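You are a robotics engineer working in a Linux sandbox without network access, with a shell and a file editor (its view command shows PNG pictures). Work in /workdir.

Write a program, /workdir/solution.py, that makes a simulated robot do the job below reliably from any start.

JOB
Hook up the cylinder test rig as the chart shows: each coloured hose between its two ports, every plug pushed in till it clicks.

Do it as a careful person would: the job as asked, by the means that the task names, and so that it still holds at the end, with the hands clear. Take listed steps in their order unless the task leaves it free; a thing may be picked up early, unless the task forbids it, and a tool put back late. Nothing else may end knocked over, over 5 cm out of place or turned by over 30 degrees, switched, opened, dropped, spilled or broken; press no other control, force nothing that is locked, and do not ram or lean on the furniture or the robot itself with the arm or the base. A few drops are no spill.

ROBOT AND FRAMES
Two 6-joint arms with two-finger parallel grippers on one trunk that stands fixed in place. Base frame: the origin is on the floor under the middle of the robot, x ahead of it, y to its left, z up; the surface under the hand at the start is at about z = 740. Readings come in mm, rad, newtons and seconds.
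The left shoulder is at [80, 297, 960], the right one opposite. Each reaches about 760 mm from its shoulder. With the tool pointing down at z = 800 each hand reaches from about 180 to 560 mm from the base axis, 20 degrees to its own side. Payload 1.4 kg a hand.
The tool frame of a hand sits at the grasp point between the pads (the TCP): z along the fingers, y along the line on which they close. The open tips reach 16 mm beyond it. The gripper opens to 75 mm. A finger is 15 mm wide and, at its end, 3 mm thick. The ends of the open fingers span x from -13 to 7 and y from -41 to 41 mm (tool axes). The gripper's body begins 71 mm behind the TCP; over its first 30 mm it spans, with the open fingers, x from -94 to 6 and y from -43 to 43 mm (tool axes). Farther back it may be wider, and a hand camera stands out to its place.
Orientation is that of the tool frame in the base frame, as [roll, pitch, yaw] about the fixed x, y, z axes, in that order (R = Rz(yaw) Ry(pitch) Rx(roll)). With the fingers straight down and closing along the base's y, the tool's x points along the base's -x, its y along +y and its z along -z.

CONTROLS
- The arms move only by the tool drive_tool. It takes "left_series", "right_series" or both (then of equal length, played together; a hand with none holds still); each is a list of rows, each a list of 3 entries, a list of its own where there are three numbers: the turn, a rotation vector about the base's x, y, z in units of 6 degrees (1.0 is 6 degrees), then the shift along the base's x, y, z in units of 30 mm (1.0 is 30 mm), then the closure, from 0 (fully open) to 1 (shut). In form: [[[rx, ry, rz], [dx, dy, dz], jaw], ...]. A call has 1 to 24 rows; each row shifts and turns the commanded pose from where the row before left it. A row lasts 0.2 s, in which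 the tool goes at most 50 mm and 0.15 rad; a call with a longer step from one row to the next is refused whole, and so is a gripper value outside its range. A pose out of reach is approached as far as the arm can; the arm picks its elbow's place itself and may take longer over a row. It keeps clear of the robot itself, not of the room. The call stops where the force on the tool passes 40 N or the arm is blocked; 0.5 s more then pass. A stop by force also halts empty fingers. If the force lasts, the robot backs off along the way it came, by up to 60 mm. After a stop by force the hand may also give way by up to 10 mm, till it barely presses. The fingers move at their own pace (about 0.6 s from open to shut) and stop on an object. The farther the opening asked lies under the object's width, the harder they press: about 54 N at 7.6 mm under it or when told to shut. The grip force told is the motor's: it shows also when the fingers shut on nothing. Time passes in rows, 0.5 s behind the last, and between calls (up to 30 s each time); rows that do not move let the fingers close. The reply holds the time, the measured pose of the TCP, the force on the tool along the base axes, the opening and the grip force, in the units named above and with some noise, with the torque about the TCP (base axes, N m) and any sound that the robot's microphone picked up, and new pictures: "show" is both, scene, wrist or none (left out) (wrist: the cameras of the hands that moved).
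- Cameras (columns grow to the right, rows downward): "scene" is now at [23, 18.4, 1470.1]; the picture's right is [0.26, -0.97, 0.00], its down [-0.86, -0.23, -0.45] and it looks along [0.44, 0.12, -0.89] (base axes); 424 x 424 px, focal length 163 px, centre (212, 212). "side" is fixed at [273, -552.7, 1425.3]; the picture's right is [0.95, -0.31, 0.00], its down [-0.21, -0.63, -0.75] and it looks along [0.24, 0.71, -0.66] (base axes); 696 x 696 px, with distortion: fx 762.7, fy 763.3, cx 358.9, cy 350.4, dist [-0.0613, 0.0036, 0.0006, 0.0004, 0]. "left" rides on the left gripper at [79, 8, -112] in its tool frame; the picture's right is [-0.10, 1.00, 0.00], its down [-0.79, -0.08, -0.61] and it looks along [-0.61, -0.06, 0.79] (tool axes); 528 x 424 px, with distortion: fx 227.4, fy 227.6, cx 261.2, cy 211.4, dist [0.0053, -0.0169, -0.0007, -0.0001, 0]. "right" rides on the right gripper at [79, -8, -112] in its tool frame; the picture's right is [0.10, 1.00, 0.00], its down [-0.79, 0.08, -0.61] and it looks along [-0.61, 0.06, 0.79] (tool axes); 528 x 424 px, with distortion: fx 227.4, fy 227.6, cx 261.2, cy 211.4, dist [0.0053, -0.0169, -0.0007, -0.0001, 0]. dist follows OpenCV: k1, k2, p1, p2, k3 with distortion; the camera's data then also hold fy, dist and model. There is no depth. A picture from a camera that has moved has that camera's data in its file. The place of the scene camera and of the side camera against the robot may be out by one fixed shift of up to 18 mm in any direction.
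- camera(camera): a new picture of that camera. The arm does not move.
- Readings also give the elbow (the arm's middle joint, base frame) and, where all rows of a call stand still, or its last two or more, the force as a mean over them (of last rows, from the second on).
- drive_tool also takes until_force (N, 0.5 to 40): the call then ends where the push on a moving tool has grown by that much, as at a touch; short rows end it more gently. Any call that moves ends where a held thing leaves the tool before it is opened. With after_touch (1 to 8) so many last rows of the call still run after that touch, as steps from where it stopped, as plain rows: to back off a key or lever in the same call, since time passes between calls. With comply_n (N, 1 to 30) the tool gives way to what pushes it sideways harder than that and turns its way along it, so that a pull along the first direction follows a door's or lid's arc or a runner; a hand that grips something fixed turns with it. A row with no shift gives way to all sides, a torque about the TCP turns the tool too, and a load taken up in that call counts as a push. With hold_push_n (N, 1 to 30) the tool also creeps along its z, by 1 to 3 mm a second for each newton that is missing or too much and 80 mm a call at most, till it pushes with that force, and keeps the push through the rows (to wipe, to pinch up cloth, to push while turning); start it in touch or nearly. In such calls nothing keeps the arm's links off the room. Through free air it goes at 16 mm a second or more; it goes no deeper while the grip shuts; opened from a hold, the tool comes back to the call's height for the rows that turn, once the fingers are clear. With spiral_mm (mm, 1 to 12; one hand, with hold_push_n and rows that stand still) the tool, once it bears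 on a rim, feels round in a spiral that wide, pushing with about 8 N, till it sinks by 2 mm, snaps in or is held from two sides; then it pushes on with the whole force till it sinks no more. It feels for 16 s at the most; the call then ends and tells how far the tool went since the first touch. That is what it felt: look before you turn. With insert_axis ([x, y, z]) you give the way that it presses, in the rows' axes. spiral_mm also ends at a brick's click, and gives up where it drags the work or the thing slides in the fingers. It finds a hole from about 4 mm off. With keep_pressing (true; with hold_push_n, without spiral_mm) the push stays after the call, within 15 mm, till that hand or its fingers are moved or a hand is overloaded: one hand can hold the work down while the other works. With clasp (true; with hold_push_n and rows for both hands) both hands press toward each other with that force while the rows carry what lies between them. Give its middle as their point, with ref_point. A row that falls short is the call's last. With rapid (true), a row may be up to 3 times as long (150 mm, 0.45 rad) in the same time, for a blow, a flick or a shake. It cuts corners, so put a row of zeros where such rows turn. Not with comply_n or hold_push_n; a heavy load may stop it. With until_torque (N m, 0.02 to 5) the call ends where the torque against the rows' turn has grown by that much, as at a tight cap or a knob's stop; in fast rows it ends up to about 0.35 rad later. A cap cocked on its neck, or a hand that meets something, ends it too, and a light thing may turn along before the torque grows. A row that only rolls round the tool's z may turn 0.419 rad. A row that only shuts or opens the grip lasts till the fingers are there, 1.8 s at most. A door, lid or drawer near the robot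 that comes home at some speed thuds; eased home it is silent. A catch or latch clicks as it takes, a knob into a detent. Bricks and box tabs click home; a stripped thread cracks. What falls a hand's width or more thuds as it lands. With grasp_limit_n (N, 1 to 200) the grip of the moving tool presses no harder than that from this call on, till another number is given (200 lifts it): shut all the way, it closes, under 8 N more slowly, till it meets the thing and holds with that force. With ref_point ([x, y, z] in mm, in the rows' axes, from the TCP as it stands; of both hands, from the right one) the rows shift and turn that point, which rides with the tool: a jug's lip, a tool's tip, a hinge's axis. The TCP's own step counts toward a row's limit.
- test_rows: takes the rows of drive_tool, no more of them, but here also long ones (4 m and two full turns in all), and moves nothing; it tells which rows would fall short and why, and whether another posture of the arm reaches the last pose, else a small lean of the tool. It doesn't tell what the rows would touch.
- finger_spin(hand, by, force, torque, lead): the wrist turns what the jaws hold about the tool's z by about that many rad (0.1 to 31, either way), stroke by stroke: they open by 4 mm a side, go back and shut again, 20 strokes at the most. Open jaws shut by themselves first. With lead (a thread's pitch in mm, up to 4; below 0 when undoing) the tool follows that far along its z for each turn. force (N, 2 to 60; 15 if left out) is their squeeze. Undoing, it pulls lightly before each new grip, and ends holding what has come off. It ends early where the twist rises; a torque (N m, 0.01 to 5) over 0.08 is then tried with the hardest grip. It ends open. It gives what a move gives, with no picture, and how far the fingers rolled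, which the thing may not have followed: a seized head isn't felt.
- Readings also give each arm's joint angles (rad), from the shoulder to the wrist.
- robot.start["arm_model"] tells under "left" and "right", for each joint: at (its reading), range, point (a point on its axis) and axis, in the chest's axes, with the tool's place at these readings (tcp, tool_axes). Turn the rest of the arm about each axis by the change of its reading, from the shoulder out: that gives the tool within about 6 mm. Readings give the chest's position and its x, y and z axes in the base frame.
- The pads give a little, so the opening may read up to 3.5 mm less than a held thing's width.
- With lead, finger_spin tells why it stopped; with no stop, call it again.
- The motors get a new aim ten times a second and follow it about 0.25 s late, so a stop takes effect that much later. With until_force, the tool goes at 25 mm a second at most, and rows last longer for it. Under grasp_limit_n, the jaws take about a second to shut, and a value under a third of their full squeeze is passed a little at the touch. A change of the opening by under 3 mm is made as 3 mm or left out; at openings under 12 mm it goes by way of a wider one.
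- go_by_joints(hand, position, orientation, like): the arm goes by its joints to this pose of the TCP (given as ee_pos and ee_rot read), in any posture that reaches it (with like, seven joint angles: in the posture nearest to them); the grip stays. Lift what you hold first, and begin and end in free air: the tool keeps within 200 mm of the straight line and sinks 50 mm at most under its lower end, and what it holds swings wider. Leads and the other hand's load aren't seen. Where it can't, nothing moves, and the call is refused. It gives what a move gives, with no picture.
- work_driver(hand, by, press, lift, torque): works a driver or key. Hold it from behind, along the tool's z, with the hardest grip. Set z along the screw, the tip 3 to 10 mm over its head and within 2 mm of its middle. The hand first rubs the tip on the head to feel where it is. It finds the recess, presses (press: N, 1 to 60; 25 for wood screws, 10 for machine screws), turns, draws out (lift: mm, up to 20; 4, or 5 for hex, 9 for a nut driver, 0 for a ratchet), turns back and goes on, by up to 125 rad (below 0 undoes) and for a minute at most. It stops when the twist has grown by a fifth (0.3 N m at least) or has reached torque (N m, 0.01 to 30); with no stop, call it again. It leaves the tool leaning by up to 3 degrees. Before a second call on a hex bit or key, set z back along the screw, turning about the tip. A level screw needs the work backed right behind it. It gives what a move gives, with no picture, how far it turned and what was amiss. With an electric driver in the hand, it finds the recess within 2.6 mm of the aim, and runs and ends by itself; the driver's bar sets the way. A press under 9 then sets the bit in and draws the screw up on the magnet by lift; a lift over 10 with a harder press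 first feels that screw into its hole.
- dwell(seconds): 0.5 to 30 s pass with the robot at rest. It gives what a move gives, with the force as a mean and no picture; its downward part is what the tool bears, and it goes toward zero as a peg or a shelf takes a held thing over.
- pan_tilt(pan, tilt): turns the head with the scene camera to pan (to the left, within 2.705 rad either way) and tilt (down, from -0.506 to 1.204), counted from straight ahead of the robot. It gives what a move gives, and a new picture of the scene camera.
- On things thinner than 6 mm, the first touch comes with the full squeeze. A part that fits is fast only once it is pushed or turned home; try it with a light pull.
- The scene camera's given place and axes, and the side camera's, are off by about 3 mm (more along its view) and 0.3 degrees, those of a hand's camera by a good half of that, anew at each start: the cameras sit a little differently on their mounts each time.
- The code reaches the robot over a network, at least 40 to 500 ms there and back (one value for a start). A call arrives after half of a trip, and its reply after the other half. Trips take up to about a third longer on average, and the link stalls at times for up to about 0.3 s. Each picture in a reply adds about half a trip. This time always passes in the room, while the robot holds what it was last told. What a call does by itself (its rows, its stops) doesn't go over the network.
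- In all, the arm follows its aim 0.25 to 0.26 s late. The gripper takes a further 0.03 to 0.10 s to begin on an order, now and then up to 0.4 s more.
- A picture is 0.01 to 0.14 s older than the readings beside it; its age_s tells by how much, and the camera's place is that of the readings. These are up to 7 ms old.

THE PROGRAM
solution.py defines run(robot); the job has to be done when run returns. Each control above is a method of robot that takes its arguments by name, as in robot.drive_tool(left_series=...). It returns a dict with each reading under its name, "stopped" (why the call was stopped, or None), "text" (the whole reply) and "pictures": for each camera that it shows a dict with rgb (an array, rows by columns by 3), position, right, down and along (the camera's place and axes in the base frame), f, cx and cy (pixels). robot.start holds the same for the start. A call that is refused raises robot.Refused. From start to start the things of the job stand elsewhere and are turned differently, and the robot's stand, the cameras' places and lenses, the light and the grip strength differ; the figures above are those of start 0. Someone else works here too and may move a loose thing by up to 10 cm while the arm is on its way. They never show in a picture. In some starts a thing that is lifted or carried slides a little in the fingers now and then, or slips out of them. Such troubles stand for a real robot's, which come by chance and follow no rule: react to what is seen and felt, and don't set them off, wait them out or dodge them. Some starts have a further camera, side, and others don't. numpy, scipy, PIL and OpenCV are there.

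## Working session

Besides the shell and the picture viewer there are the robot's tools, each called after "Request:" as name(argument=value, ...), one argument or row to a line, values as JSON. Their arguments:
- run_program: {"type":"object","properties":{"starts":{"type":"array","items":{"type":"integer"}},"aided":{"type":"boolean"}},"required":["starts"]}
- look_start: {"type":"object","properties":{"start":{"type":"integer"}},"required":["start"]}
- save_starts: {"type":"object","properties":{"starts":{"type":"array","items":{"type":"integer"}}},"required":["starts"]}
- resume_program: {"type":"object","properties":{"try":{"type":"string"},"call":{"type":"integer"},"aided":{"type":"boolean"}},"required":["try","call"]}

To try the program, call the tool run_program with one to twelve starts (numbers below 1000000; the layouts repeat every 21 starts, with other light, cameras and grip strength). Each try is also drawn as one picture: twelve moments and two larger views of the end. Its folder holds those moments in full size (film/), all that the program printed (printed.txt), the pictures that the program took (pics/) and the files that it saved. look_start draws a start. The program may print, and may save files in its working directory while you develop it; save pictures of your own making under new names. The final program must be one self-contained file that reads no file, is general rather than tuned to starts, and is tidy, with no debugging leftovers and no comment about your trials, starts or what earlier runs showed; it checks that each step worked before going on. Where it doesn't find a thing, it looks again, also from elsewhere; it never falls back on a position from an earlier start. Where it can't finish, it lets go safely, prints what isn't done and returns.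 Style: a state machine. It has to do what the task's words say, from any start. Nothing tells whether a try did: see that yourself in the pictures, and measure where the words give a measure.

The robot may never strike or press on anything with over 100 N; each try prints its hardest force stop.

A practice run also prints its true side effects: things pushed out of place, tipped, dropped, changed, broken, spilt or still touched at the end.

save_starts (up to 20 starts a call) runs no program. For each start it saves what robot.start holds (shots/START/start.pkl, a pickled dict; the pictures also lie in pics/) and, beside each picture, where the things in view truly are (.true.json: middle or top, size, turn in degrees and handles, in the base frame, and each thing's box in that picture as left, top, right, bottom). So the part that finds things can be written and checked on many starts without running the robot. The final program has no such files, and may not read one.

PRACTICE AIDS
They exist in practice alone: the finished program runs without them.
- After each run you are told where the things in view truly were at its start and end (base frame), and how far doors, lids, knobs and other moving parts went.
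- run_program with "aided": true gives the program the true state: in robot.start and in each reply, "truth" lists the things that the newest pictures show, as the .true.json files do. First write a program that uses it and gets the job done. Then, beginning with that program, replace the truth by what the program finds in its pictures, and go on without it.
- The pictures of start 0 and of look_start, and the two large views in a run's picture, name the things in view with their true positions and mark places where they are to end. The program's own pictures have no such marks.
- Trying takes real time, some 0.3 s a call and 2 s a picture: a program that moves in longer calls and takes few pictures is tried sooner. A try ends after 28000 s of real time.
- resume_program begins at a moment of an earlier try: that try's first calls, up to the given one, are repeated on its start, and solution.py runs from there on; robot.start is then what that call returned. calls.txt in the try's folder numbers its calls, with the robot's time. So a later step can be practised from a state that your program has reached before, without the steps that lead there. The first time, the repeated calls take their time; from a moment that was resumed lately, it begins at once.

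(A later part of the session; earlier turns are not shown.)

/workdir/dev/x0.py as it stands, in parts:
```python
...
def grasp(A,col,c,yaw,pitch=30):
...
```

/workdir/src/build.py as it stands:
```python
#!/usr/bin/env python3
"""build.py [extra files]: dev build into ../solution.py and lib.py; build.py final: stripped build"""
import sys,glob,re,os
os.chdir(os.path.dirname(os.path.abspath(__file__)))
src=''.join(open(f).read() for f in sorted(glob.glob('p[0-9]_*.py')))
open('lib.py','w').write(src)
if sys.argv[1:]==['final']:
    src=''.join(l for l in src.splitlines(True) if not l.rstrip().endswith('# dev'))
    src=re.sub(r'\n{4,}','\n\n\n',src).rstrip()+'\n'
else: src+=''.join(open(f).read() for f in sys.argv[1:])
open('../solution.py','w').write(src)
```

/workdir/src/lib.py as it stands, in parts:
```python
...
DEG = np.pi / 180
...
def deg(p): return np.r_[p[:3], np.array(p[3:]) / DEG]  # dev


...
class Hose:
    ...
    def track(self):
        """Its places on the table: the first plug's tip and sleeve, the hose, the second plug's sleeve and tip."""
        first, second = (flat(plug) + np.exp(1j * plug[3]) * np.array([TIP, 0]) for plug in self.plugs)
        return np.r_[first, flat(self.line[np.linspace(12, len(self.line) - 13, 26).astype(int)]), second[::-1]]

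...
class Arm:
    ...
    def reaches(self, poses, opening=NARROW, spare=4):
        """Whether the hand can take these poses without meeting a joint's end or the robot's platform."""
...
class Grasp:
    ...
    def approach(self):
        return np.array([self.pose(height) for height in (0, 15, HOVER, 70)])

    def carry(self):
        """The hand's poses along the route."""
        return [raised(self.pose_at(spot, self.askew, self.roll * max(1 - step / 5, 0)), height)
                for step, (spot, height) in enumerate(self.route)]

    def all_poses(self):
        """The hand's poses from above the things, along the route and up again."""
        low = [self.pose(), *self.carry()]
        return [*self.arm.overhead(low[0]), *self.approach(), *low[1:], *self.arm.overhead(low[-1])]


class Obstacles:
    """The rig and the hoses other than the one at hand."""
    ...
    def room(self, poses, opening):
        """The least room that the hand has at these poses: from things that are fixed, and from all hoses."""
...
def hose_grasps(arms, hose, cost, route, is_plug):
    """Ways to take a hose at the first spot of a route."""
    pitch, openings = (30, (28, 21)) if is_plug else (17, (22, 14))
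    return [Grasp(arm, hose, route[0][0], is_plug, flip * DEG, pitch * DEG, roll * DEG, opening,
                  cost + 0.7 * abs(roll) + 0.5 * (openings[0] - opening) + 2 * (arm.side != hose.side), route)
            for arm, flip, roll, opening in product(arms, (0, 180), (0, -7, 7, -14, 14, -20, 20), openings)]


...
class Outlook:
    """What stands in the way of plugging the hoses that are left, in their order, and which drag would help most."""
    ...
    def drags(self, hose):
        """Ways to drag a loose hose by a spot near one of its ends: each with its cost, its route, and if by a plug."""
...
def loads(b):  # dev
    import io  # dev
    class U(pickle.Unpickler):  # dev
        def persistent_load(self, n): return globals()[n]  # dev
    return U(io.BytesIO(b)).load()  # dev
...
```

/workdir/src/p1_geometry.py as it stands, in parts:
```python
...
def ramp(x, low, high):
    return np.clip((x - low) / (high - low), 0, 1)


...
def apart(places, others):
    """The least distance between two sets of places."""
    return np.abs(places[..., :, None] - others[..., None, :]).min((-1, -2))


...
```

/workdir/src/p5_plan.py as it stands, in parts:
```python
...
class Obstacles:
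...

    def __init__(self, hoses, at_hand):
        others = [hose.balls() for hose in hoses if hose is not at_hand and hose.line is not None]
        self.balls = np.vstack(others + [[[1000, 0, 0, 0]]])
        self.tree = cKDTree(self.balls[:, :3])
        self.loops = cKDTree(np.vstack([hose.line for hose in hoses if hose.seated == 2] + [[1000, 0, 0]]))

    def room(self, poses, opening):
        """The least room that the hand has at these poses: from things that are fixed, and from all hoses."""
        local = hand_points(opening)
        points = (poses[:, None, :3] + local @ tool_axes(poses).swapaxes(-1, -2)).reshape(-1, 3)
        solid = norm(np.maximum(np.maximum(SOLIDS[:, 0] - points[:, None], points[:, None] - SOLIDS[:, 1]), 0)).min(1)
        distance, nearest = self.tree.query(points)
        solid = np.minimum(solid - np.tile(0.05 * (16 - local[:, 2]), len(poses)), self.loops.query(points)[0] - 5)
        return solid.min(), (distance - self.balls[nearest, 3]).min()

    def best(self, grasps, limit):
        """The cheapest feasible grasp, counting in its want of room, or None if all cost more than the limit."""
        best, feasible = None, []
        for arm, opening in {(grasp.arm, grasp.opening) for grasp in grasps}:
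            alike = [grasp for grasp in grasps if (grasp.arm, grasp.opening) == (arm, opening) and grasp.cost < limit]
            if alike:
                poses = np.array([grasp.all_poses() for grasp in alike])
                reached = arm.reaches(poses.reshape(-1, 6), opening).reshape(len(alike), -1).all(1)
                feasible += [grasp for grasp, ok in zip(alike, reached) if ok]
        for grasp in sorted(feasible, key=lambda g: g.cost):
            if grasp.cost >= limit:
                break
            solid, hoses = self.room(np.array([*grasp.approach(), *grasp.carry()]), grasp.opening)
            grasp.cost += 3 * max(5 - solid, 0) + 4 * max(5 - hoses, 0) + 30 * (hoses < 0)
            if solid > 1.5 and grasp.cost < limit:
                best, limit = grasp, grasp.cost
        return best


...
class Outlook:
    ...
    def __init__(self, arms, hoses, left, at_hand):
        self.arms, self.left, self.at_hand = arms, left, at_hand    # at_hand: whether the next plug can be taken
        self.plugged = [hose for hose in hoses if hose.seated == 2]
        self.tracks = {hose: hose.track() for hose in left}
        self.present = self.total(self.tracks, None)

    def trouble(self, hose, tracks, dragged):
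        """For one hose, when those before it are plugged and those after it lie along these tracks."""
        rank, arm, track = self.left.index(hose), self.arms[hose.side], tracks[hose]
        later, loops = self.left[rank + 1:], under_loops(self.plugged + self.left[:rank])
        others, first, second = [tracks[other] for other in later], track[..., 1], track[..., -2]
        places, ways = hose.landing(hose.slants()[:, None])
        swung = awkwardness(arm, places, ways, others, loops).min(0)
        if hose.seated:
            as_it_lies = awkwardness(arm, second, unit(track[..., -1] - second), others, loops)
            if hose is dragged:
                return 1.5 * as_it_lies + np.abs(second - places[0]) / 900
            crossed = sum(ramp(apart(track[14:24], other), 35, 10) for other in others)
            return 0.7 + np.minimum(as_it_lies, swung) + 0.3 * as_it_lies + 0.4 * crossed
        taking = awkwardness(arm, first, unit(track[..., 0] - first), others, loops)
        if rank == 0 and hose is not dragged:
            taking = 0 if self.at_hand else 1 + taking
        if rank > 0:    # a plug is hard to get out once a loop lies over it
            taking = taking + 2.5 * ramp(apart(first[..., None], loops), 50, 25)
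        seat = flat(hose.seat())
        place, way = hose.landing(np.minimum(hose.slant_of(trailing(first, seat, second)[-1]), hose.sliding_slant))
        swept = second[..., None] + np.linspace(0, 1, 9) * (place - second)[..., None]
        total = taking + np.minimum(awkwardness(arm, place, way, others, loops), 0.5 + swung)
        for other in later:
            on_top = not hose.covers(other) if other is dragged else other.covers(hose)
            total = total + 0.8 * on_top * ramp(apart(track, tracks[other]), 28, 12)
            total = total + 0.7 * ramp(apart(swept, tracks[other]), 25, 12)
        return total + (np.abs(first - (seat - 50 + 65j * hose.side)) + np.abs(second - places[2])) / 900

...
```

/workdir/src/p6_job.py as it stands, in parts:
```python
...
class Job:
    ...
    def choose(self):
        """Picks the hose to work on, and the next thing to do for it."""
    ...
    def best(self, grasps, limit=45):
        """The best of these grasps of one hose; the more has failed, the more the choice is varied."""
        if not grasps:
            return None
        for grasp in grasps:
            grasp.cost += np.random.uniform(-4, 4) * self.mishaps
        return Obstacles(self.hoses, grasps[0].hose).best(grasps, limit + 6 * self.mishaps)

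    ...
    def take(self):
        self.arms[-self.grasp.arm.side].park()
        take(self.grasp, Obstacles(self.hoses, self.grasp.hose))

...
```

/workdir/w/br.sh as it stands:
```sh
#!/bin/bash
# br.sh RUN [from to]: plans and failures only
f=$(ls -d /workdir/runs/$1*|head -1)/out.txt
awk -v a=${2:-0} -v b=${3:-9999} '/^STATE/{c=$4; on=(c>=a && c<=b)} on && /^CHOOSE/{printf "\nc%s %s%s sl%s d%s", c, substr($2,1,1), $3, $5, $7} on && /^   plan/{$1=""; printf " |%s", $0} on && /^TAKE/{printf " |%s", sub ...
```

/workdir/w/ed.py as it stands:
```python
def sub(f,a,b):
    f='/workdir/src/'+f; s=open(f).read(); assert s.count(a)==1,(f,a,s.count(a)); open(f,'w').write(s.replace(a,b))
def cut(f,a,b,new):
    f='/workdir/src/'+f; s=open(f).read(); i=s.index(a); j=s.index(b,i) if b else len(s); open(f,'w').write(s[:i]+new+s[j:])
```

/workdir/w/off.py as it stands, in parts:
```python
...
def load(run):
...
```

```bash
cd /workdir/w; ./br.sh 026_start112 | cut -c1-260; grep -A3 "^   red" ../runs/026_start112/out.txt | grep "   red" | head -30 | cut -c1-150; grep "plug red" ../runs/026_start112/out.txt | head -6; for s in 106 121; do grep -c "heard: snap" ../runs/026_start$s/out.txt; done
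```

```text
c27 g0 sl58 d348 | move green [-256 -135 -99] [[-73 -205 -67]] cost -87 |r yaw81 r0
c47 g0 sl53 d262 | plug green [-68 -203 -69] cost 0 |r yaw-70 r0
c81 g1 sl32 d292 | plug green [-270 24 129] cost 6 |r yaw130 r7
c120 y0 sl70 d360 | plug yellow [-62 84 70] cost 6 |l yaw70 r-7 !! no room to take the yellow hose
c127 y0 sl70 d357 | plug yellow [-63 85 73] cost 12 |l yaw65 r-14
c162 y1 sl62 d252 | move yellow [-141 26 -93] [[-173 48 -123]] cost -62 |l yaw-93 r0
c182 y1 sl39 d279 | plug yellow [-238 -49 -118] cost 10 |l yaw-118 r-21
c220 b0 sl83 d362 | move blue [-244 -56 60] [[-181 -145 82]] cost -91 |l yaw-119 r0
c238 b0 sl78 d348 | move blue [-183 -136 51] [[-127 -165 64]] cost -66 |r yaw51 r0
c257 b0 sl81 d325 | move blue [-86 -4 -104] [[-217 35 -80]] cost -45 |r yaw76 r0
c277 b0 sl60 d412 | plug blue [-199 -306 -93] cost 0 |r yaw-93 r0
c315 b1 sl57 d394 | plug blue [-234 103 97] cost 0 |r yaw98 r0
c353 r0 sl91 d365 !! no way to take the red hose
c357 r0 sl90 d365 !! no way to take the red hose
c361 r0 sl91 d365 !! no way to take the red hose
c365 r0 sl90 d365 !! no way to take the red hose
c369 r0 sl90 d365 !! no way to take the red hose
c373 r0 sl90 d365 !! no way to take the red hose
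c377 r0 sl91 d366 !! no way to take the red hose
c381 r0 sl91 d365 !! no way to take the red hose
c385 r0 sl90 d366 !! no way to take the red hose
c389 r0 sl90 d365 !! no way to take the red hose
c393 r0 sl90 d365 !! no way to take the red hose
c397 r0 sl91 d366 !! no way to take the red hose
   red 0 360 [-18.5 200.7  91.2] [ -19.  -102.7  -91.9]
   red 0 351 [-18.5 201.7  85.7] [ -19.2 -102.6  -89.7]
   red 0 357 [-18.2 200.5  88.2] [ -19.2 -102.4  -90.6]
   red 0 354 [-18.4 200.8  91.6] [ -19.  -102.5  -90.1]
   red 0 375 [-18.7 200.3  85.4] [ -19.2 -102.7  -90.3]
   red 0 363 [-18.2 200.4  92.1] [ -19.2 -102.4  -90.4]
   red 0 357 [-18.5 202.6  86. ] [ -19.2 -102.4  -89.5]
   red 0 366 [-18.7 200.3  87.7] [ -19.3 -102.4  -91.5]
   red 0 363 [-18.4 205.5  84.7] [ -19.2 -102.8  -89.8]
   red 0 357 [-18.6 200.3  88. ] [ -19.2 -102.7  -89.6]
   red 0 354 [-18.8 204.8  82.5] [ -19.  -102.4  -90. ]
   red 0 366 [-19.  200.4  85.4] [ -18.8 -102.6  -90.6]
   red 0 363 [-18.2 200.7  91.5] [ -19.  -102.2  -91. ]
   red 0 363 [-18.2 200.9  88.1] [ -19.1 -102.1  -91.2]
   red 0 360 [-18.6 201.2  87.3] [ -18.2 -102.   -96.3]
   red 0 381 [-18.4 200.1  91.1] [ -19.2 -102.2  -90.4]
   red 0 363 [-18.5 201.2  87.6] [ -19.4 -102.1  -89.4]
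   red 0 381 [-17.9 201.1  89.3] [ -19.1 -102.2  -89.3]
   red 0 354 [-18.5 199.6  93.3] [ -19.  -102.9  -89.4]
   red 0 375 [-18.7 202.5  86.2] [ -18.9 -102.4  -89.9]
   red 0 363 [-18.5 200.6  92.9] [ -19.4 -102.5  -87.7]
   red 0 375 [-18.9 204.5  81.4] [ -19.  -102.4  -90.3]
   red 0 378 [-19.1 203.4  80.9] [ -19.2 -102.4  -90.5]
   red 0 369 [-18.  200.9  90.2] [ -18.9 -103.   -92. ]
   red 0 363 [-19.7 203.1  76. ] [ -19.  -103.1  -86.7]
   plug red [-18.5 200.7   7.4  91.2  -0.1] score 1.16 quality 0.54
   plug red [ -19.  -102.7    7.4  -91.9   -0.1] score 1.24 quality 0.70
   plug red [-18.5 201.7   7.3  85.7  -0.1] score 1.16 quality 0.50
   plug red [ -19.2 -102.6    7.4  -89.7   -0.1] score 1.24 quality 0.70
   plug red [-18.2 200.5   7.4  88.2  -0.1] score 1.17 quality 0.54
   plug red [ -19.2 -102.4    7.4  -90.6   -0.1] score 1.24 quality 0.68
8
8
```

```bash
cd /workdir/w; cat sv.py; for s in 105 106 107 108 110 111 115 117 120 121 122; do echo "$s: snaps $(grep -c 'heard: snap' ../runs/026_start$s/out.txt) drags $(grep -c 'STATE drag' ../runs/026_start$s/out.txt) gaps $(grep -c '   gap' ../runs/026_start$s/out.txt) tries $(grep -c '   try' ../runs/026_start$s/out.txt) | $(grep FAILED ../runs/026_start$s/out.txt | cut -c8- | tr '\n' ';')"; done
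```

```text
# sv.py run [first last cols k]: top views of the surveys
from s1 import *
run=sys.argv[1]; arms,V=load(run+'*'); ims=[]; idx=[i for i,v in enumerate(V) if 'survey' in v.reply]
a,b=(int(sys.argv[2]),int(sys.argv[3])) if len(sys.argv)>3 else (0,99); cols=int(sys.argv[4]) if len(sys.argv)>4 else 4; k=float(sys.argv[5]) if len(sys.argv)>5 else 0.9
for n,i in list(enumerate(idx))[a:b]:
    im=0; tot=1e-9
    for v in V[i-1:i+1]:
        w=v.shows(TABLE)*(300/norm(TABLE-v.place))**12; im=im+w[...,None]*sample(v.rgb,v.pixels(TABLE)); tot=tot+w
    im=cv2.resize(np.clip((im/tot[...,None])[...,::-1],0,255).astype(np.uint8),None,fx=k,fy=k,interpolation=cv2.INTER_CUBIC)
    px=lambda p:(((p[...,:2]-TABLE[0,0,:2])/CELL+.5)*k)[...,::-1].astype(np.int32)
    for c,s,l,pl in V[i].reply['survey']:
        if l is not None:
            for p in l[::6]: im[tuple(np.clip(px(p)[::-1],0,np.array(im.shape[:2])-1))]=255
            if s<2:
                for p in pl[s:]: cv2.circle(im,tuple(map(int,px(p[:3]))),int(8*k),BGR[c],1)
    im=im[::-1,::-1].copy(); cv2.putText(im,'%d c%d'%(n,V[i].reply['n']),(3,im.shape[0]-4),0,.45,(255,255,255)); ims.append(im)
print(len(idx)); grid(ims,cols)
105: snaps 8 drags 5 gaps 2 tries 8 | 
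106: snaps 8 drags 6 gaps 0 tries 8 | no room to take the red hose;
107: snaps 8 drags 4 gaps 0 tries 9 | no room to take the yellow hose;
108: snaps 8 drags 5 gaps 1 tries 9 | 
110: snaps 8 drags 4 gaps 0 tries 8 | 
111: snaps 8 drags 4 gaps 0 tries 11 | 
115: snaps 8 drags 4 gaps 1 tries 9 | 
117: snaps 8 drags 5 gaps 0 tries 8 | 
120: snaps 8 drags 5 gaps 0 tries 11 | missed the yellow hose;missed the yellow hose;
121: snaps 8 drags 4 gaps 0 tries 8 | the left arm was held up;
122: snaps 8 drags 6 gaps 1 tries 9 | no room to take the yellow hose;no room to take the yellow hose;
```

```bash
cd /workdir/w; python3 sv.py 026_start112 0 1 1 2.2; grep "outlook" ../runs/026_start112/out.txt | head -14; sed -n 1,60p ../src/p2_rig.py
```

```text
25
   outlook False ['g 2.8', 'y 2.4', 'b 1.7', 'r 4.0']
   outlook True ['g 0.6', 'y 2.5', 'b 1.7', 'r 3.5']
   outlook True ['y 1.5', 'b 1.7', 'r 4.0']
   outlook True ['y 1.5', 'b 1.7', 'r 3.5']
   outlook False ['y 1.7', 'b 1.7', 'r 4.0']
   outlook False ['b 3.9', 'r 3.5']
   outlook False ['b 3.9', 'r 3.5']
   outlook False ['b 2.8', 'r 3.5']
   outlook True ['b 0.3', 'r 3.5']
   outlook False ['r 5.0']
   outlook False ['r 4.5']
   outlook False ['r 4.5']
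   outlook False ['r 5.0']
   outlook False ['r 4.5']

# ---------------------------------------------------------------- the rig, and a camera's place before it

PORT_Y = {'AIR': 263.0, 'IN': 183.0, 'OUT': 128.0, 'P': 48.0, 'A': 0.0, 'B': -48.0, '1': -128.0, '2': -228.0}
PORT_X, PORT_Z = -11.2, 40.0
PORTS = {name: np.array([PORT_X, y, PORT_Z]) for name, y in PORT_Y.items()}
PORT_ROW = np.array(list(PORTS.values()))
BLOCKS = np.array([[[-6.5, -282, 0], [83, 299.5, 6]],       # plate
                   [[0, 244, 6], [44, 282.5, 72]],          # supply
                   [[0, 108.5, 6], [50, 202.5, 72]],        # regulator
                   [[0, -69.5, 6], [40.5, 69.5, 72]],       # valve
                   [[0, -142, 6], [56, -114, 72]],          # the cylinder's two ends
                   [[0, -242, 6], [56, -214, 72]]])
ROUND_PARTS = np.array([[[4, -215, 12], [52, -141, 68]],    # barrel
                        [[5, 112, 73], [45, 195, 120]],     # gauge and knob
                        [[3, 12, 73], [38, 66, 96]]])       # solenoid


class View:
    """A hand camera's picture, with the camera's place and axes in the bench frame."""

    def __init__(self, rgb, lens, place, axes, free):
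        self.rgb, self.lens, self.place, self.axes = rgb.astype(np.float32), lens, place, axes
        self.soft = cv2.GaussianBlur(np.sqrt(self.rgb + 4) / 4, (0, 0), 0.6)
        self.free = free    # 1 where the hand itself hides nothing
        self.colours = colour_maps(self.rgb)

    def pixels(self, points):
        return self.lens.pixels((points - self.place) @ self.axes)

    def rays(self, pixels):
        return self.lens.rays(pixels) @ self.axes.T

    def shows(self, points):
        """1 for points that are in the picture and not behind the hand."""
        local = (points - self.place) @ self.axes
        ahead = (local[..., 2] > 30) & (np.abs(local[..., :2]).max(-1) < 1.35 * local[..., 2])
        return ahead * sample(self.free, self.lens.pixels(local))


def rig_edges(eye):
    """Points on the edges of the rig's blocks that are seen from this place, and their directions."""
    points, directions = [], []
    for box in BLOCKS:
        for a in range(3):
            i, j = (a + 1) % 3, (a + 2) % 3
            for end_i, end_j in ((0, 0), (0, 1), (1, 0), (1, 1)):
                low, high = sorted([(eye[i] - box[end_i, i]) * (2 * end_i - 1),
                                    (eye[j] - box[end_j, j]) * (2 * end_j - 1)])
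                if high < 8 or -4 < low < 25:
                    continue
                along = np.arange(box[0, a] + 3, box[1, a] - 2.9, 10 if box[1, a] - box[0, a] > 300 else 5)
                edge = np.zeros((len(along), 3))
                edge[:, a], edge[:, i], edge[:, j] = along, box[end_i, i], box[end_j, j]
                points.append(edge)
                directions.append(np.tile(np.eye(3)[a], (len(along), 1)))
    points, directions = np.vstack(points), np.vstack(directions)
    sight = np.where(np.abs(eye - points) < 1e-6, 1e-6, eye - points)
    seen = np.ones(len(points), bool)
    for box in np.vstack([BLOCKS, ROUND_PARTS]):
```

View /workdir/runs/026_start112/film.png

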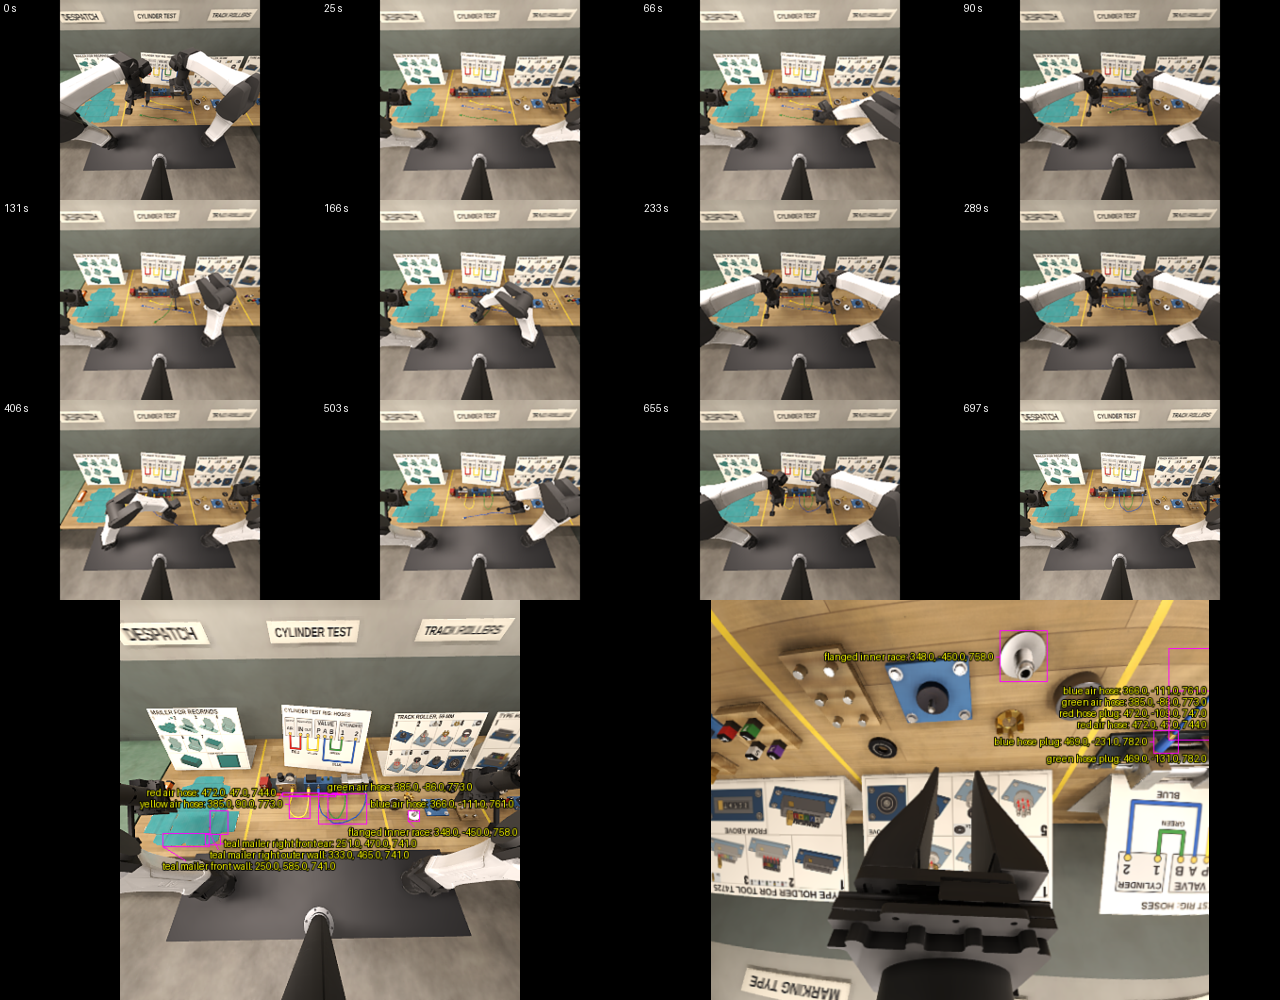

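```bash
cd /workdir/w; cat sim.py; timeout 300 python3 sim.py 7 2>&1 | tail -3 | cut -c1-250
```

```text
# kinematic dry run of the planner
from off import *
from lay import layout,BGR
import time,sys,os
def setline(h,ends):
    ends=np.array(ends,float); ends[:,2]=3.5
    if -h.side*ends[0,1]>-h.side*ends[1,1]: ends=ends[::-1]
    u=(ends[1]-ends[0]); u/=norm(u); h.line=resample(np.array([ends[0]-20*u,ends[1]+20*u]),3.0); y=yaw_of(u)
    h.plugs=[np.r_[ends[0,:2],7.5,wrap(y+np.pi),0],np.r_[ends[1,:2],7.5,y,0]]; h.hidden=np.zeros((0,3))
def setarch(h,sl):
    p,w=h.landing(sl); h.plugs=[np.r_[h.seat(),0,0],np.r_[p.real,p.imag,7.5,np.angle(w),0]]; l=h.arch(sl)[:-3]; h.line=resample(np.vstack([l,l[-1]+26*heading(np.angle(w))]),3.0)
def cover(job,over):
    for h in job.hoses:
        if h.seated<2: h.hidden=np.vstack([np.zeros((0,3))]+[h.line[gaps(h.line,o.line)<3] for o in job.hoses if o is not h and (over.get((o,h)) or o.seated and not h.seated)])
def drawjob(job,o,txt):
    im=np.full((130,250,3),255,np.uint8); px=lambda p:np.stack([125-p[...,1]/3,10-p[...,0]/3],-1).astype(np.int32)
    cv2.polylines(im,[px(np.array([[-6,300],[-6,-282]]))],False,(0,0,0),2); cv2.polylines(im,[px(np.array([[207-o[0],400],[207-o[0],-400]]))],False,(255,0,255),1)
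    for h in job.hoses: cv2.polylines(im,[px(h.line)],False,BGR[h.colour[0]],2)
    cv2.putText(im,txt,(3,126),0,.4,(0,0,0)); cv2.rectangle(im,(0,0),(249,129),(0,0,0),1); return im
st=pickle.load(open('/workdir/runs/017_start7/log.pkl','rb'))[0]
lib.say=(lambda *a:print(*a)) if os.environ.get('V') else lambda *a:None
NOISE=float(os.environ.get('N',0))
def sim(i,ims=None):
    job=Job(Fake(st)); L=layout(i); s=''; t=time.time(); n=0
    H={h.colour[0]:h for h in job.hoses}
    if os.environ.get('O'): job.hoses=[H[c] for c in os.environ['O']]
    for a in job.arms.values(): a.fit[6:9]=*ORI[i],740
    for h in job.hoses: setline(h,L[h.colour[0]])
    over={(H[a],H[b]):'byrg'.index(a)>'byrg'.index(b) for a in H for b in H if a!=b}
    if ims is not None: ims.append(drawjob(job,ORI[i],'%d'%i))
    for step in range(int(os.environ.get("M",26))):
        cover(job,over)
        try: state=job.choose()
        except Failed as e:
            s+=' FAIL'; job.mishaps+=1; job.hose.failures+=1
            if job.mishaps>2: break
            continue
        if state==job.finish: break
        g=job.grasp; h=g.hose; cov=[o.colour[0] for o in job.hoses if h.seated==0 and o.seated==0 and o.covers(h)]; job.mishaps=0
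        crossed={o:gaps(h.line,o.line).min()<4 for o in job.hoses if o is not h}
        if state==job.plug:
            h.seated+=1; txt=h.colour[0].upper()+str(h.seated); job.dragged=[]
            if h.seated==1:
                sl=min(h.slant_of(trailing(flat(h.plugs[0]),flat(h.seat()),flat(h.plugs[1]))[-1]),h.sliding_slant)+np.random.randn()*NOISE*.3*DEG+float(os.environ.get('S',0))*DEG
                setarch(h,sl)
            else: h.line=h.loop()
        else:
            job.dragged.append(h); tgt=g.route[-1][0]; n+=1
            if h.seated:
                sl=min(np.arange(20,90)*DEG,key=lambda a:gaps(tgt,h.arch(a))); d=norm(g.spot[:2]-h.plugs[1][:2]); setarch(h,min(sl,h.slant-3*DEG)); txt=h.colour[0]+'S/%d'%d
            else:
                e=np.array([tgt[:3]+turn((tgt[3]-g.spot[3])*UP)@(p[:3]-g.spot[:3]) for p in h.plugs])+np.random.randn(2,3)*NOISE; e[:,2]=0; m=e.mean(0); e=m+(e-m)*(h.length+3)/norm(e[0]-e[1])
                d=[norm(p[:2]-g.spot[:2]) for p in h.plugs]; setline(h,e); txt='%s%d/%d'%(h.colour[0],1+np.argmin(d),min(d))
        for o in crossed:
            if not crossed[o]: over[h,o]=True; over[o,h]=False
        txt+=('_'+''.join(cov) if cov else '')+('r%d'%(g.roll/DEG) if g.roll else '')+(':%d'%g.cost if g.cost>9 else ''); s+=' '+txt
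        if ims is not None: ims.append(drawjob(job,ORI[i],'%d %s'%(i,txt)))
    print(i,ORI[i],n,s,'%.0fs'%(time.time()-t),flush=True); return n
if __name__=='__main__':
    ims=[]
    print(sum(sim(i,ims) for i in (map(int,sys.argv[1:]) if sys.argv[1:] else range(21))))
    if sys.argv[1:]: grid(ims,6)
7 (490, -4) 4  g1/0 G1 G2 y2/52 Y1r-14 Y2 B1r-7:11 bS/99 B2 r1/0r20 R1 R2 14s
4
```

```bash
cd /workdir/w; cat off.py | head -30; cat > q1.py <<'E'
from off import *
import sys
lib.say=lambda *a:None
st=pickle.load(open('/workdir/runs/026_start112/states.pkl','rb'))
for c in (27,353):
    name,job=lib.loads(st[c]); print(name, [a.fit[6:10].round(2) for a in job.arms.values()])
    left=[h for h in job.hoses if h.seated<2]; red=job.hoses[3]
    o=Outlook(job.arms,job.hoses,left,False); ob=Obstacles(job.hoses,red)
    seen=set()
    for cost,hose,route,isp in sorted(o.drags(red),key=lambda d:d[0]):
        key=tuple(route[0][0][:2].round())
        if key in seen: continue
        seen.add(key); res=[]
        for g in hose_grasps(job.arms.values(),hose,cost,route,isp):
            ok=g.arm.reaches(np.array(g.all_poses()),g.opening).all(); ok0=g.arm.reaches(g.approach(),g.opening).all()
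            s,h=ob.room(np.array([*g.approach(),*g.carry()]),g.opening); s0,_=ob.room(g.approach(),g.opening)
            res.append((round(s,1),round(s0,1),round(h,1),ok,ok0,g.arm.name[0],int(g.askew/DEG),int(g.roll/DEG),g.opening))
        print(key,'%.0f'%cost,isp,deg(route[-1][0])[[0,1,3]],[tuple(map(lambda v:v.item() if hasattr(v,'item') else v,r)) for r in sorted([r for r in res if r[4]],reverse=True)[:2]])
E
python3 q1.py 2>&1 | sed 's/np.float64//g' | cut -c1-220
```

```text
import sys; sys.path.insert(0,'/workdir/src')
from lib import *
import lib, glob
np.set_printoptions(precision=1,suppress=True,linewidth=190)
ORI={0:(490,96),1:(540,46),2:(540,-4),3:(490,-104),4:(440,46),5:(540,-54),6:(490,-4),7:(490,-4),8:(440,46),9:(540,-4),10:(540,-104),11:(490,-4),12:(490,-4),13:(490,46),14:(490,96),15:(540,-104),16:(540,-54),17:(540,96),18:(540,96),19:(490,-54),20:(440,-54)}
class Fake:
    def __init__(s,st): s.start=st
def load(run):
    D=glob.glob('/workdir/runs/'+run)[0]; log=pickle.load(open(D+'/log.pkl','rb')); pics=[f for f in sorted(glob.glob(D+'/pics/*_left.png')+glob.glob(D+'/pics/*_right.png'),key=lambda f:int(f.split('/')[-1].split('_')[0]))][2:]; rb=Fake(log[0]); arms={h:Arm(rb,h) for h in ('left','right')}; out=[]
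    k=-1
    for r in log[1:]:
        k+='shot' in r or 'view' in r
        if 'view' in r:
            d=r['view']; a=arms[d['h']]; a.read(r); a.fit=d['fit']; rgb=r['pictures'][a.name]['rgb'] if 'pictures' in r else cv2.imread(pics[k])[...,::-1].copy()
            v=View(rgb,a.lens,d['place'],d['axes'],a.free_of_hand(rgb.shape[:2])); v.__dict__.update(d); v.reading=a.reading; v.reply=r; v.arm=a; v.width=a.width; out.append(v)
    return arms,out
def grid(ims,cols,f='v.png'):
    ims=list(ims)
    while len(ims)%cols: ims.append(np.zeros_like(ims[0]))
    cv2.imwrite(f,np.vstack([np.hstack(ims[i:i+cols]) for i in range(0,len(ims),cols)]))
drag [array([491.6,  -2.7, 739.6,  -0. ]), array([471.9,  -1.3, 739.8,   0. ])]
((-18.0), (201.0)) -25 True [-55.  335.   96.6] [(0.6, 0.6, 61.8, True, True, 'l', 180, 20, 28), (0.5, 0.5, 64.8, True, True, 'l', 180, 20, 21)]
((-16.0), (162.0)) -23 False [-55.  295.  -94.6] [(-1.6, -1.6, 48.9, True, True, 'l', 180, -14, 14), (-1.6, -1.6, 48.3, True, True, 'l', 180, -20, 22)]
((-20.0), (142.0)) -21 False [-55.  275.  -95.4] [(3.6, 3.6, 26.8, True, True, 'l', 0, 20, 14), (2.8, 2.8, 29.3, True, True, 'l', 180, -20, 14)]
((-24.0), (119.0)) -18 False [-55.  255.  -88.1] [(5.7, 5.7, 10.8, False, True, 'r', 180, -20, 14), (3.4, 3.4, 12.2, True, True, 'l', 0, 20, 14)]
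((-24.0), (89.0)) -13 False [-55.  215.  -84.1] [(8.1, 8.1, 12.8, False, True, 'r', 180, -20, 14), (8.1, 8.1, 11.4, True, True, 'l', 0, 20, 14)]
((-19.0), (-103.0)) -5 True [-55.  -65.  -99.2] [(2.7, 2.7, 33.9, True, True, 'l', 0, 20, 21), (-0.1, -0.1, 30.4, True, True, 'l', 0, 20, 28)]
((-12.0), (-47.0)) 0 False [-55.   -5.   79.3] [(-1.9, -1.9, 22.0, True, True, 'r', 0, -20, 22), (-1.9, -1.9, 21.3, True, True, 'l', 180, 20, 22)]
((-20.0), (60.0)) 1 False [-55.  195.  -72.1] [(-0.1, -0.1, 19.0, True, True, 'l', 0, 20, 14), (-1.6, -1.6, 19.2, True, True, 'l', 0, 20, 22)]
((-12.0), (-26.0)) 3 False [-127.    15.    59.5] [(-2.0, -2.0, 0.8, True, True, 'l', 180, 20, 14), (-2.0, -2.0, 0.1, True, True, 'r', 0, -20, 14)]
((-13.0), (-2.0)) 5 False [-127.    35.    63.6] [(-1.9, -1.9, -1.5, True, True, 'l', 180, 20, 22), (-1.9, -1.9, -2.3, True, True, 'r', 0, -20, 22)]
((-16.0), (28.0)) 11 False [-109.    55.    58.3] [(-0.5, -0.5, 14.4, True, True, 'r', 0, -20, 14), (-1.6, -1.6, 10.9, True, True, 'r', 0, -20, 22)]
((-19.0), (57.0)) 19 False [-55.   75.   82.8] [(0.0, 0.0, -5.7, True, True, 'l', 180, 20, 14), (-1.6, -1.6, -5.0, True, True, 'l', 180, 20, 22)]
survey [array([491.4,  -3.5, 739.3,  -0. ]), array([472.5,  -0.1, 739.7,   0. ])]
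((-18.0), (201.0)) -157 True [-55. 335.  97.] [(0.6, 0.6, 55.4, True, True, 'l', 180, 20, 28), (0.5, 0.5, 55.6, True, True, 'l', 180, 20, 21)]
((-18.0), (154.0)) -145 False [-73.  275.  -89.7] [(0.9, 0.9, -0.1, True, True, 'l', 0, 20, 22), (0.2, 0.2, -0.7, True, True, 'l', 0, 20, 14)]
```

```bash
cd /workdir/w; grep -n -A8 "^def apart\|^def gaps" ../src/p1_geometry.py; cat > e.py <<'E'
from ed import *
sub('p5_plan.py', """        if rank > 0:    # a plug is hard to get out once a loop lies over it
            taking = taking + 2.5 * ramp(apart(first[..., None], loops), 50, 25)
""", """        if rank > 0:    # a plug is hard to get out once a loop lies over it; more so if the hose has no free spot
            spots = track[..., 1::4]
            covered = ramp(apart(spots[..., None], loops), 50, 25)
            taking = taking + 2.5 * covered[..., 0] + 4 * np.maximum(covered, ramp(spots.real, -45, -25)).min(-1)
""")
sub('p5_plan.py', """    def __init__(self, hoses, at_hand):
        others""", """    def __init__(self, hoses, at_hand, mishaps):
        self.caution = 1 / max(mishaps, 1)    # the share of the usual margins that is kept
        others""")
sub('p5_plan.py', """        solid = np.minimum(solid - np.tile(0.05 * (16 - local[:, 2]), len(poses)), self.loops.query(points)[0] - 5)
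""", """        margins = np.tile(0.05 * (16 - local[:, 2]), len(poses))
        solid = np.minimum(solid - self.caution * margins, self.loops.query(points)[0] - 5 * self.caution)
""")
sub('p5_plan.py', "if solid > 1.5 and grasp.cost < limit:", "if solid > 1.5 * self.caution and grasp.cost < limit:")
sub('p6_job.py', "Obstacles(self.hoses, grasps[0].hose).best", "Obstacles(self.hoses, grasps[0].hose, self.mishaps).best")
sub('p6_job.py', "Obstacles(self.hoses, self.grasp.hose))", "Obstacles(self.hoses, self.grasp.hose, self.mishaps))")
E
python3 e.py; cd ../src; ./build.py; cd ../w; cat > q2.py <<'E'
from off import *
import sys,time
lib.say=lambda *a:print(*a) if 'plan' in a[0] else None
st=pickle.load(open(glob.glob('/workdir/runs/%s*/states.pkl'%sys.argv[1])[0],'rb'))
ks=sorted(k for k in st if k!='start')
for c in map(int,sys.argv[2:]):
    name,job=lib.loads(st[c]); t=time.time()
    try: job.choose(); g=job.grasp; print(c,job.mishaps,g.arm.name,'roll %d'%(g.roll/DEG),g.opening,'%.1fs'%(time.time()-t))
    except Failed as e: print(c,job.mishaps,e)
E
python3 q2.py 026_start112 27 47 81 120 353 357 361 365 369
```

```text
105:def gaps(points, others):
106-    """How far each point is from the nearest of the others, seen from above."""
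107-    return cKDTree(others[:, :2]).query(points[..., :2])[0]
108-
109-
110-def flat(points):
111-    """Places on the table as complex numbers."""
112-    return points[..., 0] + 1j * points[..., 1]
113-
--
119:def apart(places, others):
120-    """The least distance between two sets of places."""
121-    return np.abs(places[..., :, None] - others[..., None, :]).min((-1, -2))
122-
123-
124-def sample(image, pixels):
125-    """The image's values between its pixels."""
126-    listed = pixels.reshape(-1, 2).astype(np.float32)
127-    count = len(listed)
   plan move green [-256.3 -135.5  -99.3] [array([ -73. , -205. ,  -67.9])] cost -87
27 0 right roll 0 28 3.2s
   plan move red [-22.1 134.1 -99.8] [array([-55., 255., -94.])] cost -34
47 0 left roll -20 14 4.1s
   plan plug green [-270.7   24.9  129.8] [] cost 6
81 0 right roll 7 28 0.1s
   plan move red [-23.3  81.2 -82.3] [array([-55. , 215. , -76.2])] cost -48
120 0 left roll 14 22 2.6s
353 1 no way to take the red hose
   plan move red [-18.2 200.9  88.1] [array([-73. , 335. ,  96.3])] cost -124
357 2 left roll 20 28 0.8s
   plan move red [-18.6 201.2  87.3] [array([-73. , 335. ,  95.3])] cost -124
361 3 left roll 20 28 1.0s
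   plan move red [-18.4 200.1  91.1] [array([-55. , 335. ,  96.6])] cost -134
365 4 left roll 20 21 1.6s
   plan move red [-18.5 201.2  87.6] [array([-73. , 335. ,  95.7])] cost -115
369 5 left roll 20 21 1.4s
```

```bash
cd /workdir/w; (timeout 560 python3 sim.py 0 1 2 3 4 5 6 7 8 9 > s_a.txt 2>&1 &  timeout 560 python3 sim.py 10 11 12 13 14 15 16 17 18 19 20 > s_b.txt 2>&1; wait); cat s_a.txt s_b.txt | cut -c1-170
```

```text
0 (490, 96) 3  g1/52 y1/0 G1 G2 Y1 Y2 b2/157_r B1 B2 R1 R2r-7 12s
1 (540, 46) 5  g2/0 r1/73 y2/97 b1/0 G1 G2 Y1 Y2 B1 bS/129 B2 R1 R2 21s
2 (540, -4) 3  G1 G2 r2/127 Y1r-7:14 Y2 b1/73r-7 b2/157 B1 B2 R1 R2 11s
3 (490, -104) 5  G1 G2 y1/73 y2/52r-7 y2/51 Y1 Y2 B1r-7:12 bS/129 B2 r1/52 R1 R2 16s
4 (440, 46) 9  r2/97r-7 y1/0r20 G1:15 gS/126 G2r7 y2/52 b1/0 Y1 yS/126 Y2r-7 b2/157 B1r-14 bS/99 B2 R1 rS/192 R2r-7:14 26s
5 (540, -54) 5  g2/52 y2/97r-7 G1 G2 y1/0 Y1 Y2 b2/0_r r1/0 B1 B2 R1 R2 18s
6 (490, -4) 3  g1/52 b1/52_y G1 G2 Y1 Y2 B1:18 bS/99 B2 R1 R2 13s
7 (490, -4) 4  g1/0 r1/0r20 y2/52_g G1 G2 Y1r-14 Y2 B1r-7:11 bS/99 B2 R1 R2 18s
8 (440, 46) 9  g2/154r-20 r2/97_gr-7 G1 gS/126 G2r7 Y1r-21:10 yS/126 Y2r-7 b2/73 b1/97r7 b1/52 B1 bS/99 B2 R1 rS/192 R2r-7:14 26s
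9 (540, -4) 2  r2/52 G1r-7:18 G2 Y1 Y2 B1r14:15 bS/129 B2 R1 R2 12s
48
10 (540, -104) 3  b2/73 y2/0 G1:15 G2 Y1r-7:11 Y2 b2/0 B1 B2 R1 R2 16s
11 (490, -4) 5  g1/0 b1/97_y r1/73 G1 G2 Y1 Y2 B1r7 bS/129 B2 r1/52 R1 R2 18s
12 (490, -4) 4  b1/0 r2/97_g y2/0 G1 G2 Y1 Y2 B1 bS/99 B2r-7 R1 R2 17s
13 (490, 46) 5  g1/0 b1/0 r2/0 G1 G2 y2/0 Y1r-7 Y2 B1 bS/99 B2 R1 R2 20s
14 (490, 96) 4  b1/0_yr7 r1/52 G1:15 G2 Y1 Y2 b2/157 r2/127 B1 B2 R1 R2r-7 17s
15 (540, -104) 3  y2/52 G1 G2 Y1:15 Y2 b2/0 r1/0_b B1 B2 R1 R2 13s
16 (540, -54) 5  g1/0 b1/0_r G1 G2 y2/97 Y1 Y2 r2/0 b2/0 B1 B2 R1 R2 16s
17 (540, 96) 4  g1/0 b2/0 G1 G2 y2/73 Y1 Y2 B1 bS/99 B2 R1 R2 18s
18 (540, 96) 5  g1/0 b1/52 r1/97 G1 G2 y1/52r-20 Y1 Y2 b2/157r-14 B1 B2 R1 R2 27s
19 (490, -54) 5  r1/0 y2/154r14 G1 G2 y1/0 y2/97 Y1 Y2 B1r21:31 bS/99 B2 R1 R2 24s
20 (440, -54) 8  g2/97 r1/52r-7 G1 gS/192 G2r7 y1/154 Y1 yS/72r-20 Y2r-7 b2/0 B1 bS/129 B2 R1 rS/126 R2r-7:14 24s
51
```

```bash
cd /workdir/runs; for s in 120; do grep -B14 "FAILED missed" 026_start$s/out.txt | cut -c1-150 | grep -v "view #" | grep "TAKE\|found\|grip\|plug"; done; for s in 106 107 112 122; do grep -B6 "FAILED no room" 026_start$s/out.txt | cut -c1-150 | grep "TAKE\|found"; done; grep -B2 SHORT 026_start121/out.txt | cut -c1-170; cd ../w;  ./br.sh 026_start120 | cut -c1-200 | sed -n 2,14p
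```

```text
TAKE left yellow plug [-235.5  -42.5   14.7 -116.9   33.     0. ] 28 askew 0 cost 13 [53.2  1.6]
   plug yellow [-243.9  -56.     7.6 -118.9    0.4] score 1.23 quality 0.64
   found [-2.9 -2.6  0.1 -2.1  0.2] drift [-0. -0.  0.]
   grip 20.2 dz 0.7 F [-0.3  0.1  5.6]
TAKE left yellow plug [-232.6  -43.8   14.7 -115.9   33.     0. ] 28 askew 0 cost 8 [50.3  2.4]
   plug yellow [-239.9  -57.2    7.7 -118.     0.6] score 1.24 quality 0.64
   found [-2.  -2.4  0.3 -2.1  0.7] drift [0. 0. 0.]
   grip 20.2 dz 1.4 F [ 0.4 -0.1  6.9]
TAKE left red plug [-267.1  131.7   16.7 -130.5   33.    -7. ] 28 askew 0 cost 4 [61.8 46.8]
   found [-4.2 -1.8 -0.5 -2.1  1.4] drift [0. 0. 0.]
TAKE left yellow plug [-49.9 210.5  16.7  89.3  33.   -7. ] 28 askew 0 cost 4 [ 9.  33.7]
   found [ 1.3 -1.1 -1.1  3.9 -0.1] drift [ 0.2 -0.5 -0.2]
TAKE left yellow plug [-68.   73.4  16.7  70.2  33.   -7. ] 28 askew 0 cost 6 [13.5  4.3]
   found [-0.   1.4 -0.8  2.7 -0.7] drift [ 0.4 -0.1 -0.7]
TAKE left yellow hose [-48.8   7.9  14.5 -98.9  17.    0. ] 22 askew 180 cost -58 [ 6.  17.1]
   found [ 1.5 -0.2  0.  -4.   0. ] drift [0. 0. 0.]
TAKE left yellow hose [-48.7   6.3  14.5 -98.9  17.    0. ] 22 askew 180 cost -51 [ 5.9 15.6]
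   found [-1.5  0.2  0.  -4.   0. ] drift [-1.4  2.1  0.3]
   grip 13.4 dz 2.7 F [0.3 0.5 5.4]
   in hand [12.7  0.  -7.2]
  SHORT stopped in row 8 (left hand): the held thing left the tool; the commanded pose is now the measured one []
c24 g0 sl52 d371 | move yellow [-36 -74 90] [[-145 -105 67]] cost -22 |r yaw90 r-7
c46 g0 sl52 d372 | plug green [-202 -137 -80] cost 0 |r yaw-81 r0
c85 g1 sl29 d292 | plug green [-276 15 132] cost 0 |r yaw132 r0
c125 y0 sl62 d313 | plug yellow [-63 139 64] cost 8 |l yaw56 r0
c160 y1 sl60 d263 | move yellow [-148 -6 -90] [[-188 22 -118]] cost -59 |l yaw-90 r0
c181 y1 sl40 d284 | plug yellow [-241 -53 -116] cost 13 |l yaw-117 r0 !! missed the yellow hose
c200 y1 sl40 d283 | plug yellow [-238 -54 -115] cost 8 |l yaw-116 r0 !! missed the yellow hose
c219 y1 sl41 d282 | move red [-161 267 83] [[-109 335 77]] cost -49 |l yaw-97 r0
c239 y1 sl39 d283 | plug yellow [-241 -51 -116] cost 0 |l yaw-116 r0
c276 b0 sl75 d386 | move blue [-120 -14 -94] [[-199 -45 -77]] cost -35 |r yaw85 r0
c298 b0 sl67 d363 | move blue [-187 -18 -85] [[-235 -25 -76]] cost -42 |r yaw95 r0
c318 b0 sl55 d403 | plug blue [-109 -301 -55] cost 0 |r yaw-56 r0
c401 b1 sl52 d396 | plug blue [-266 83 100] cost 0 |r yaw101 r0
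```

```bash
cd /workdir; cp -r src old/src_027
```

```text
(no output)
```

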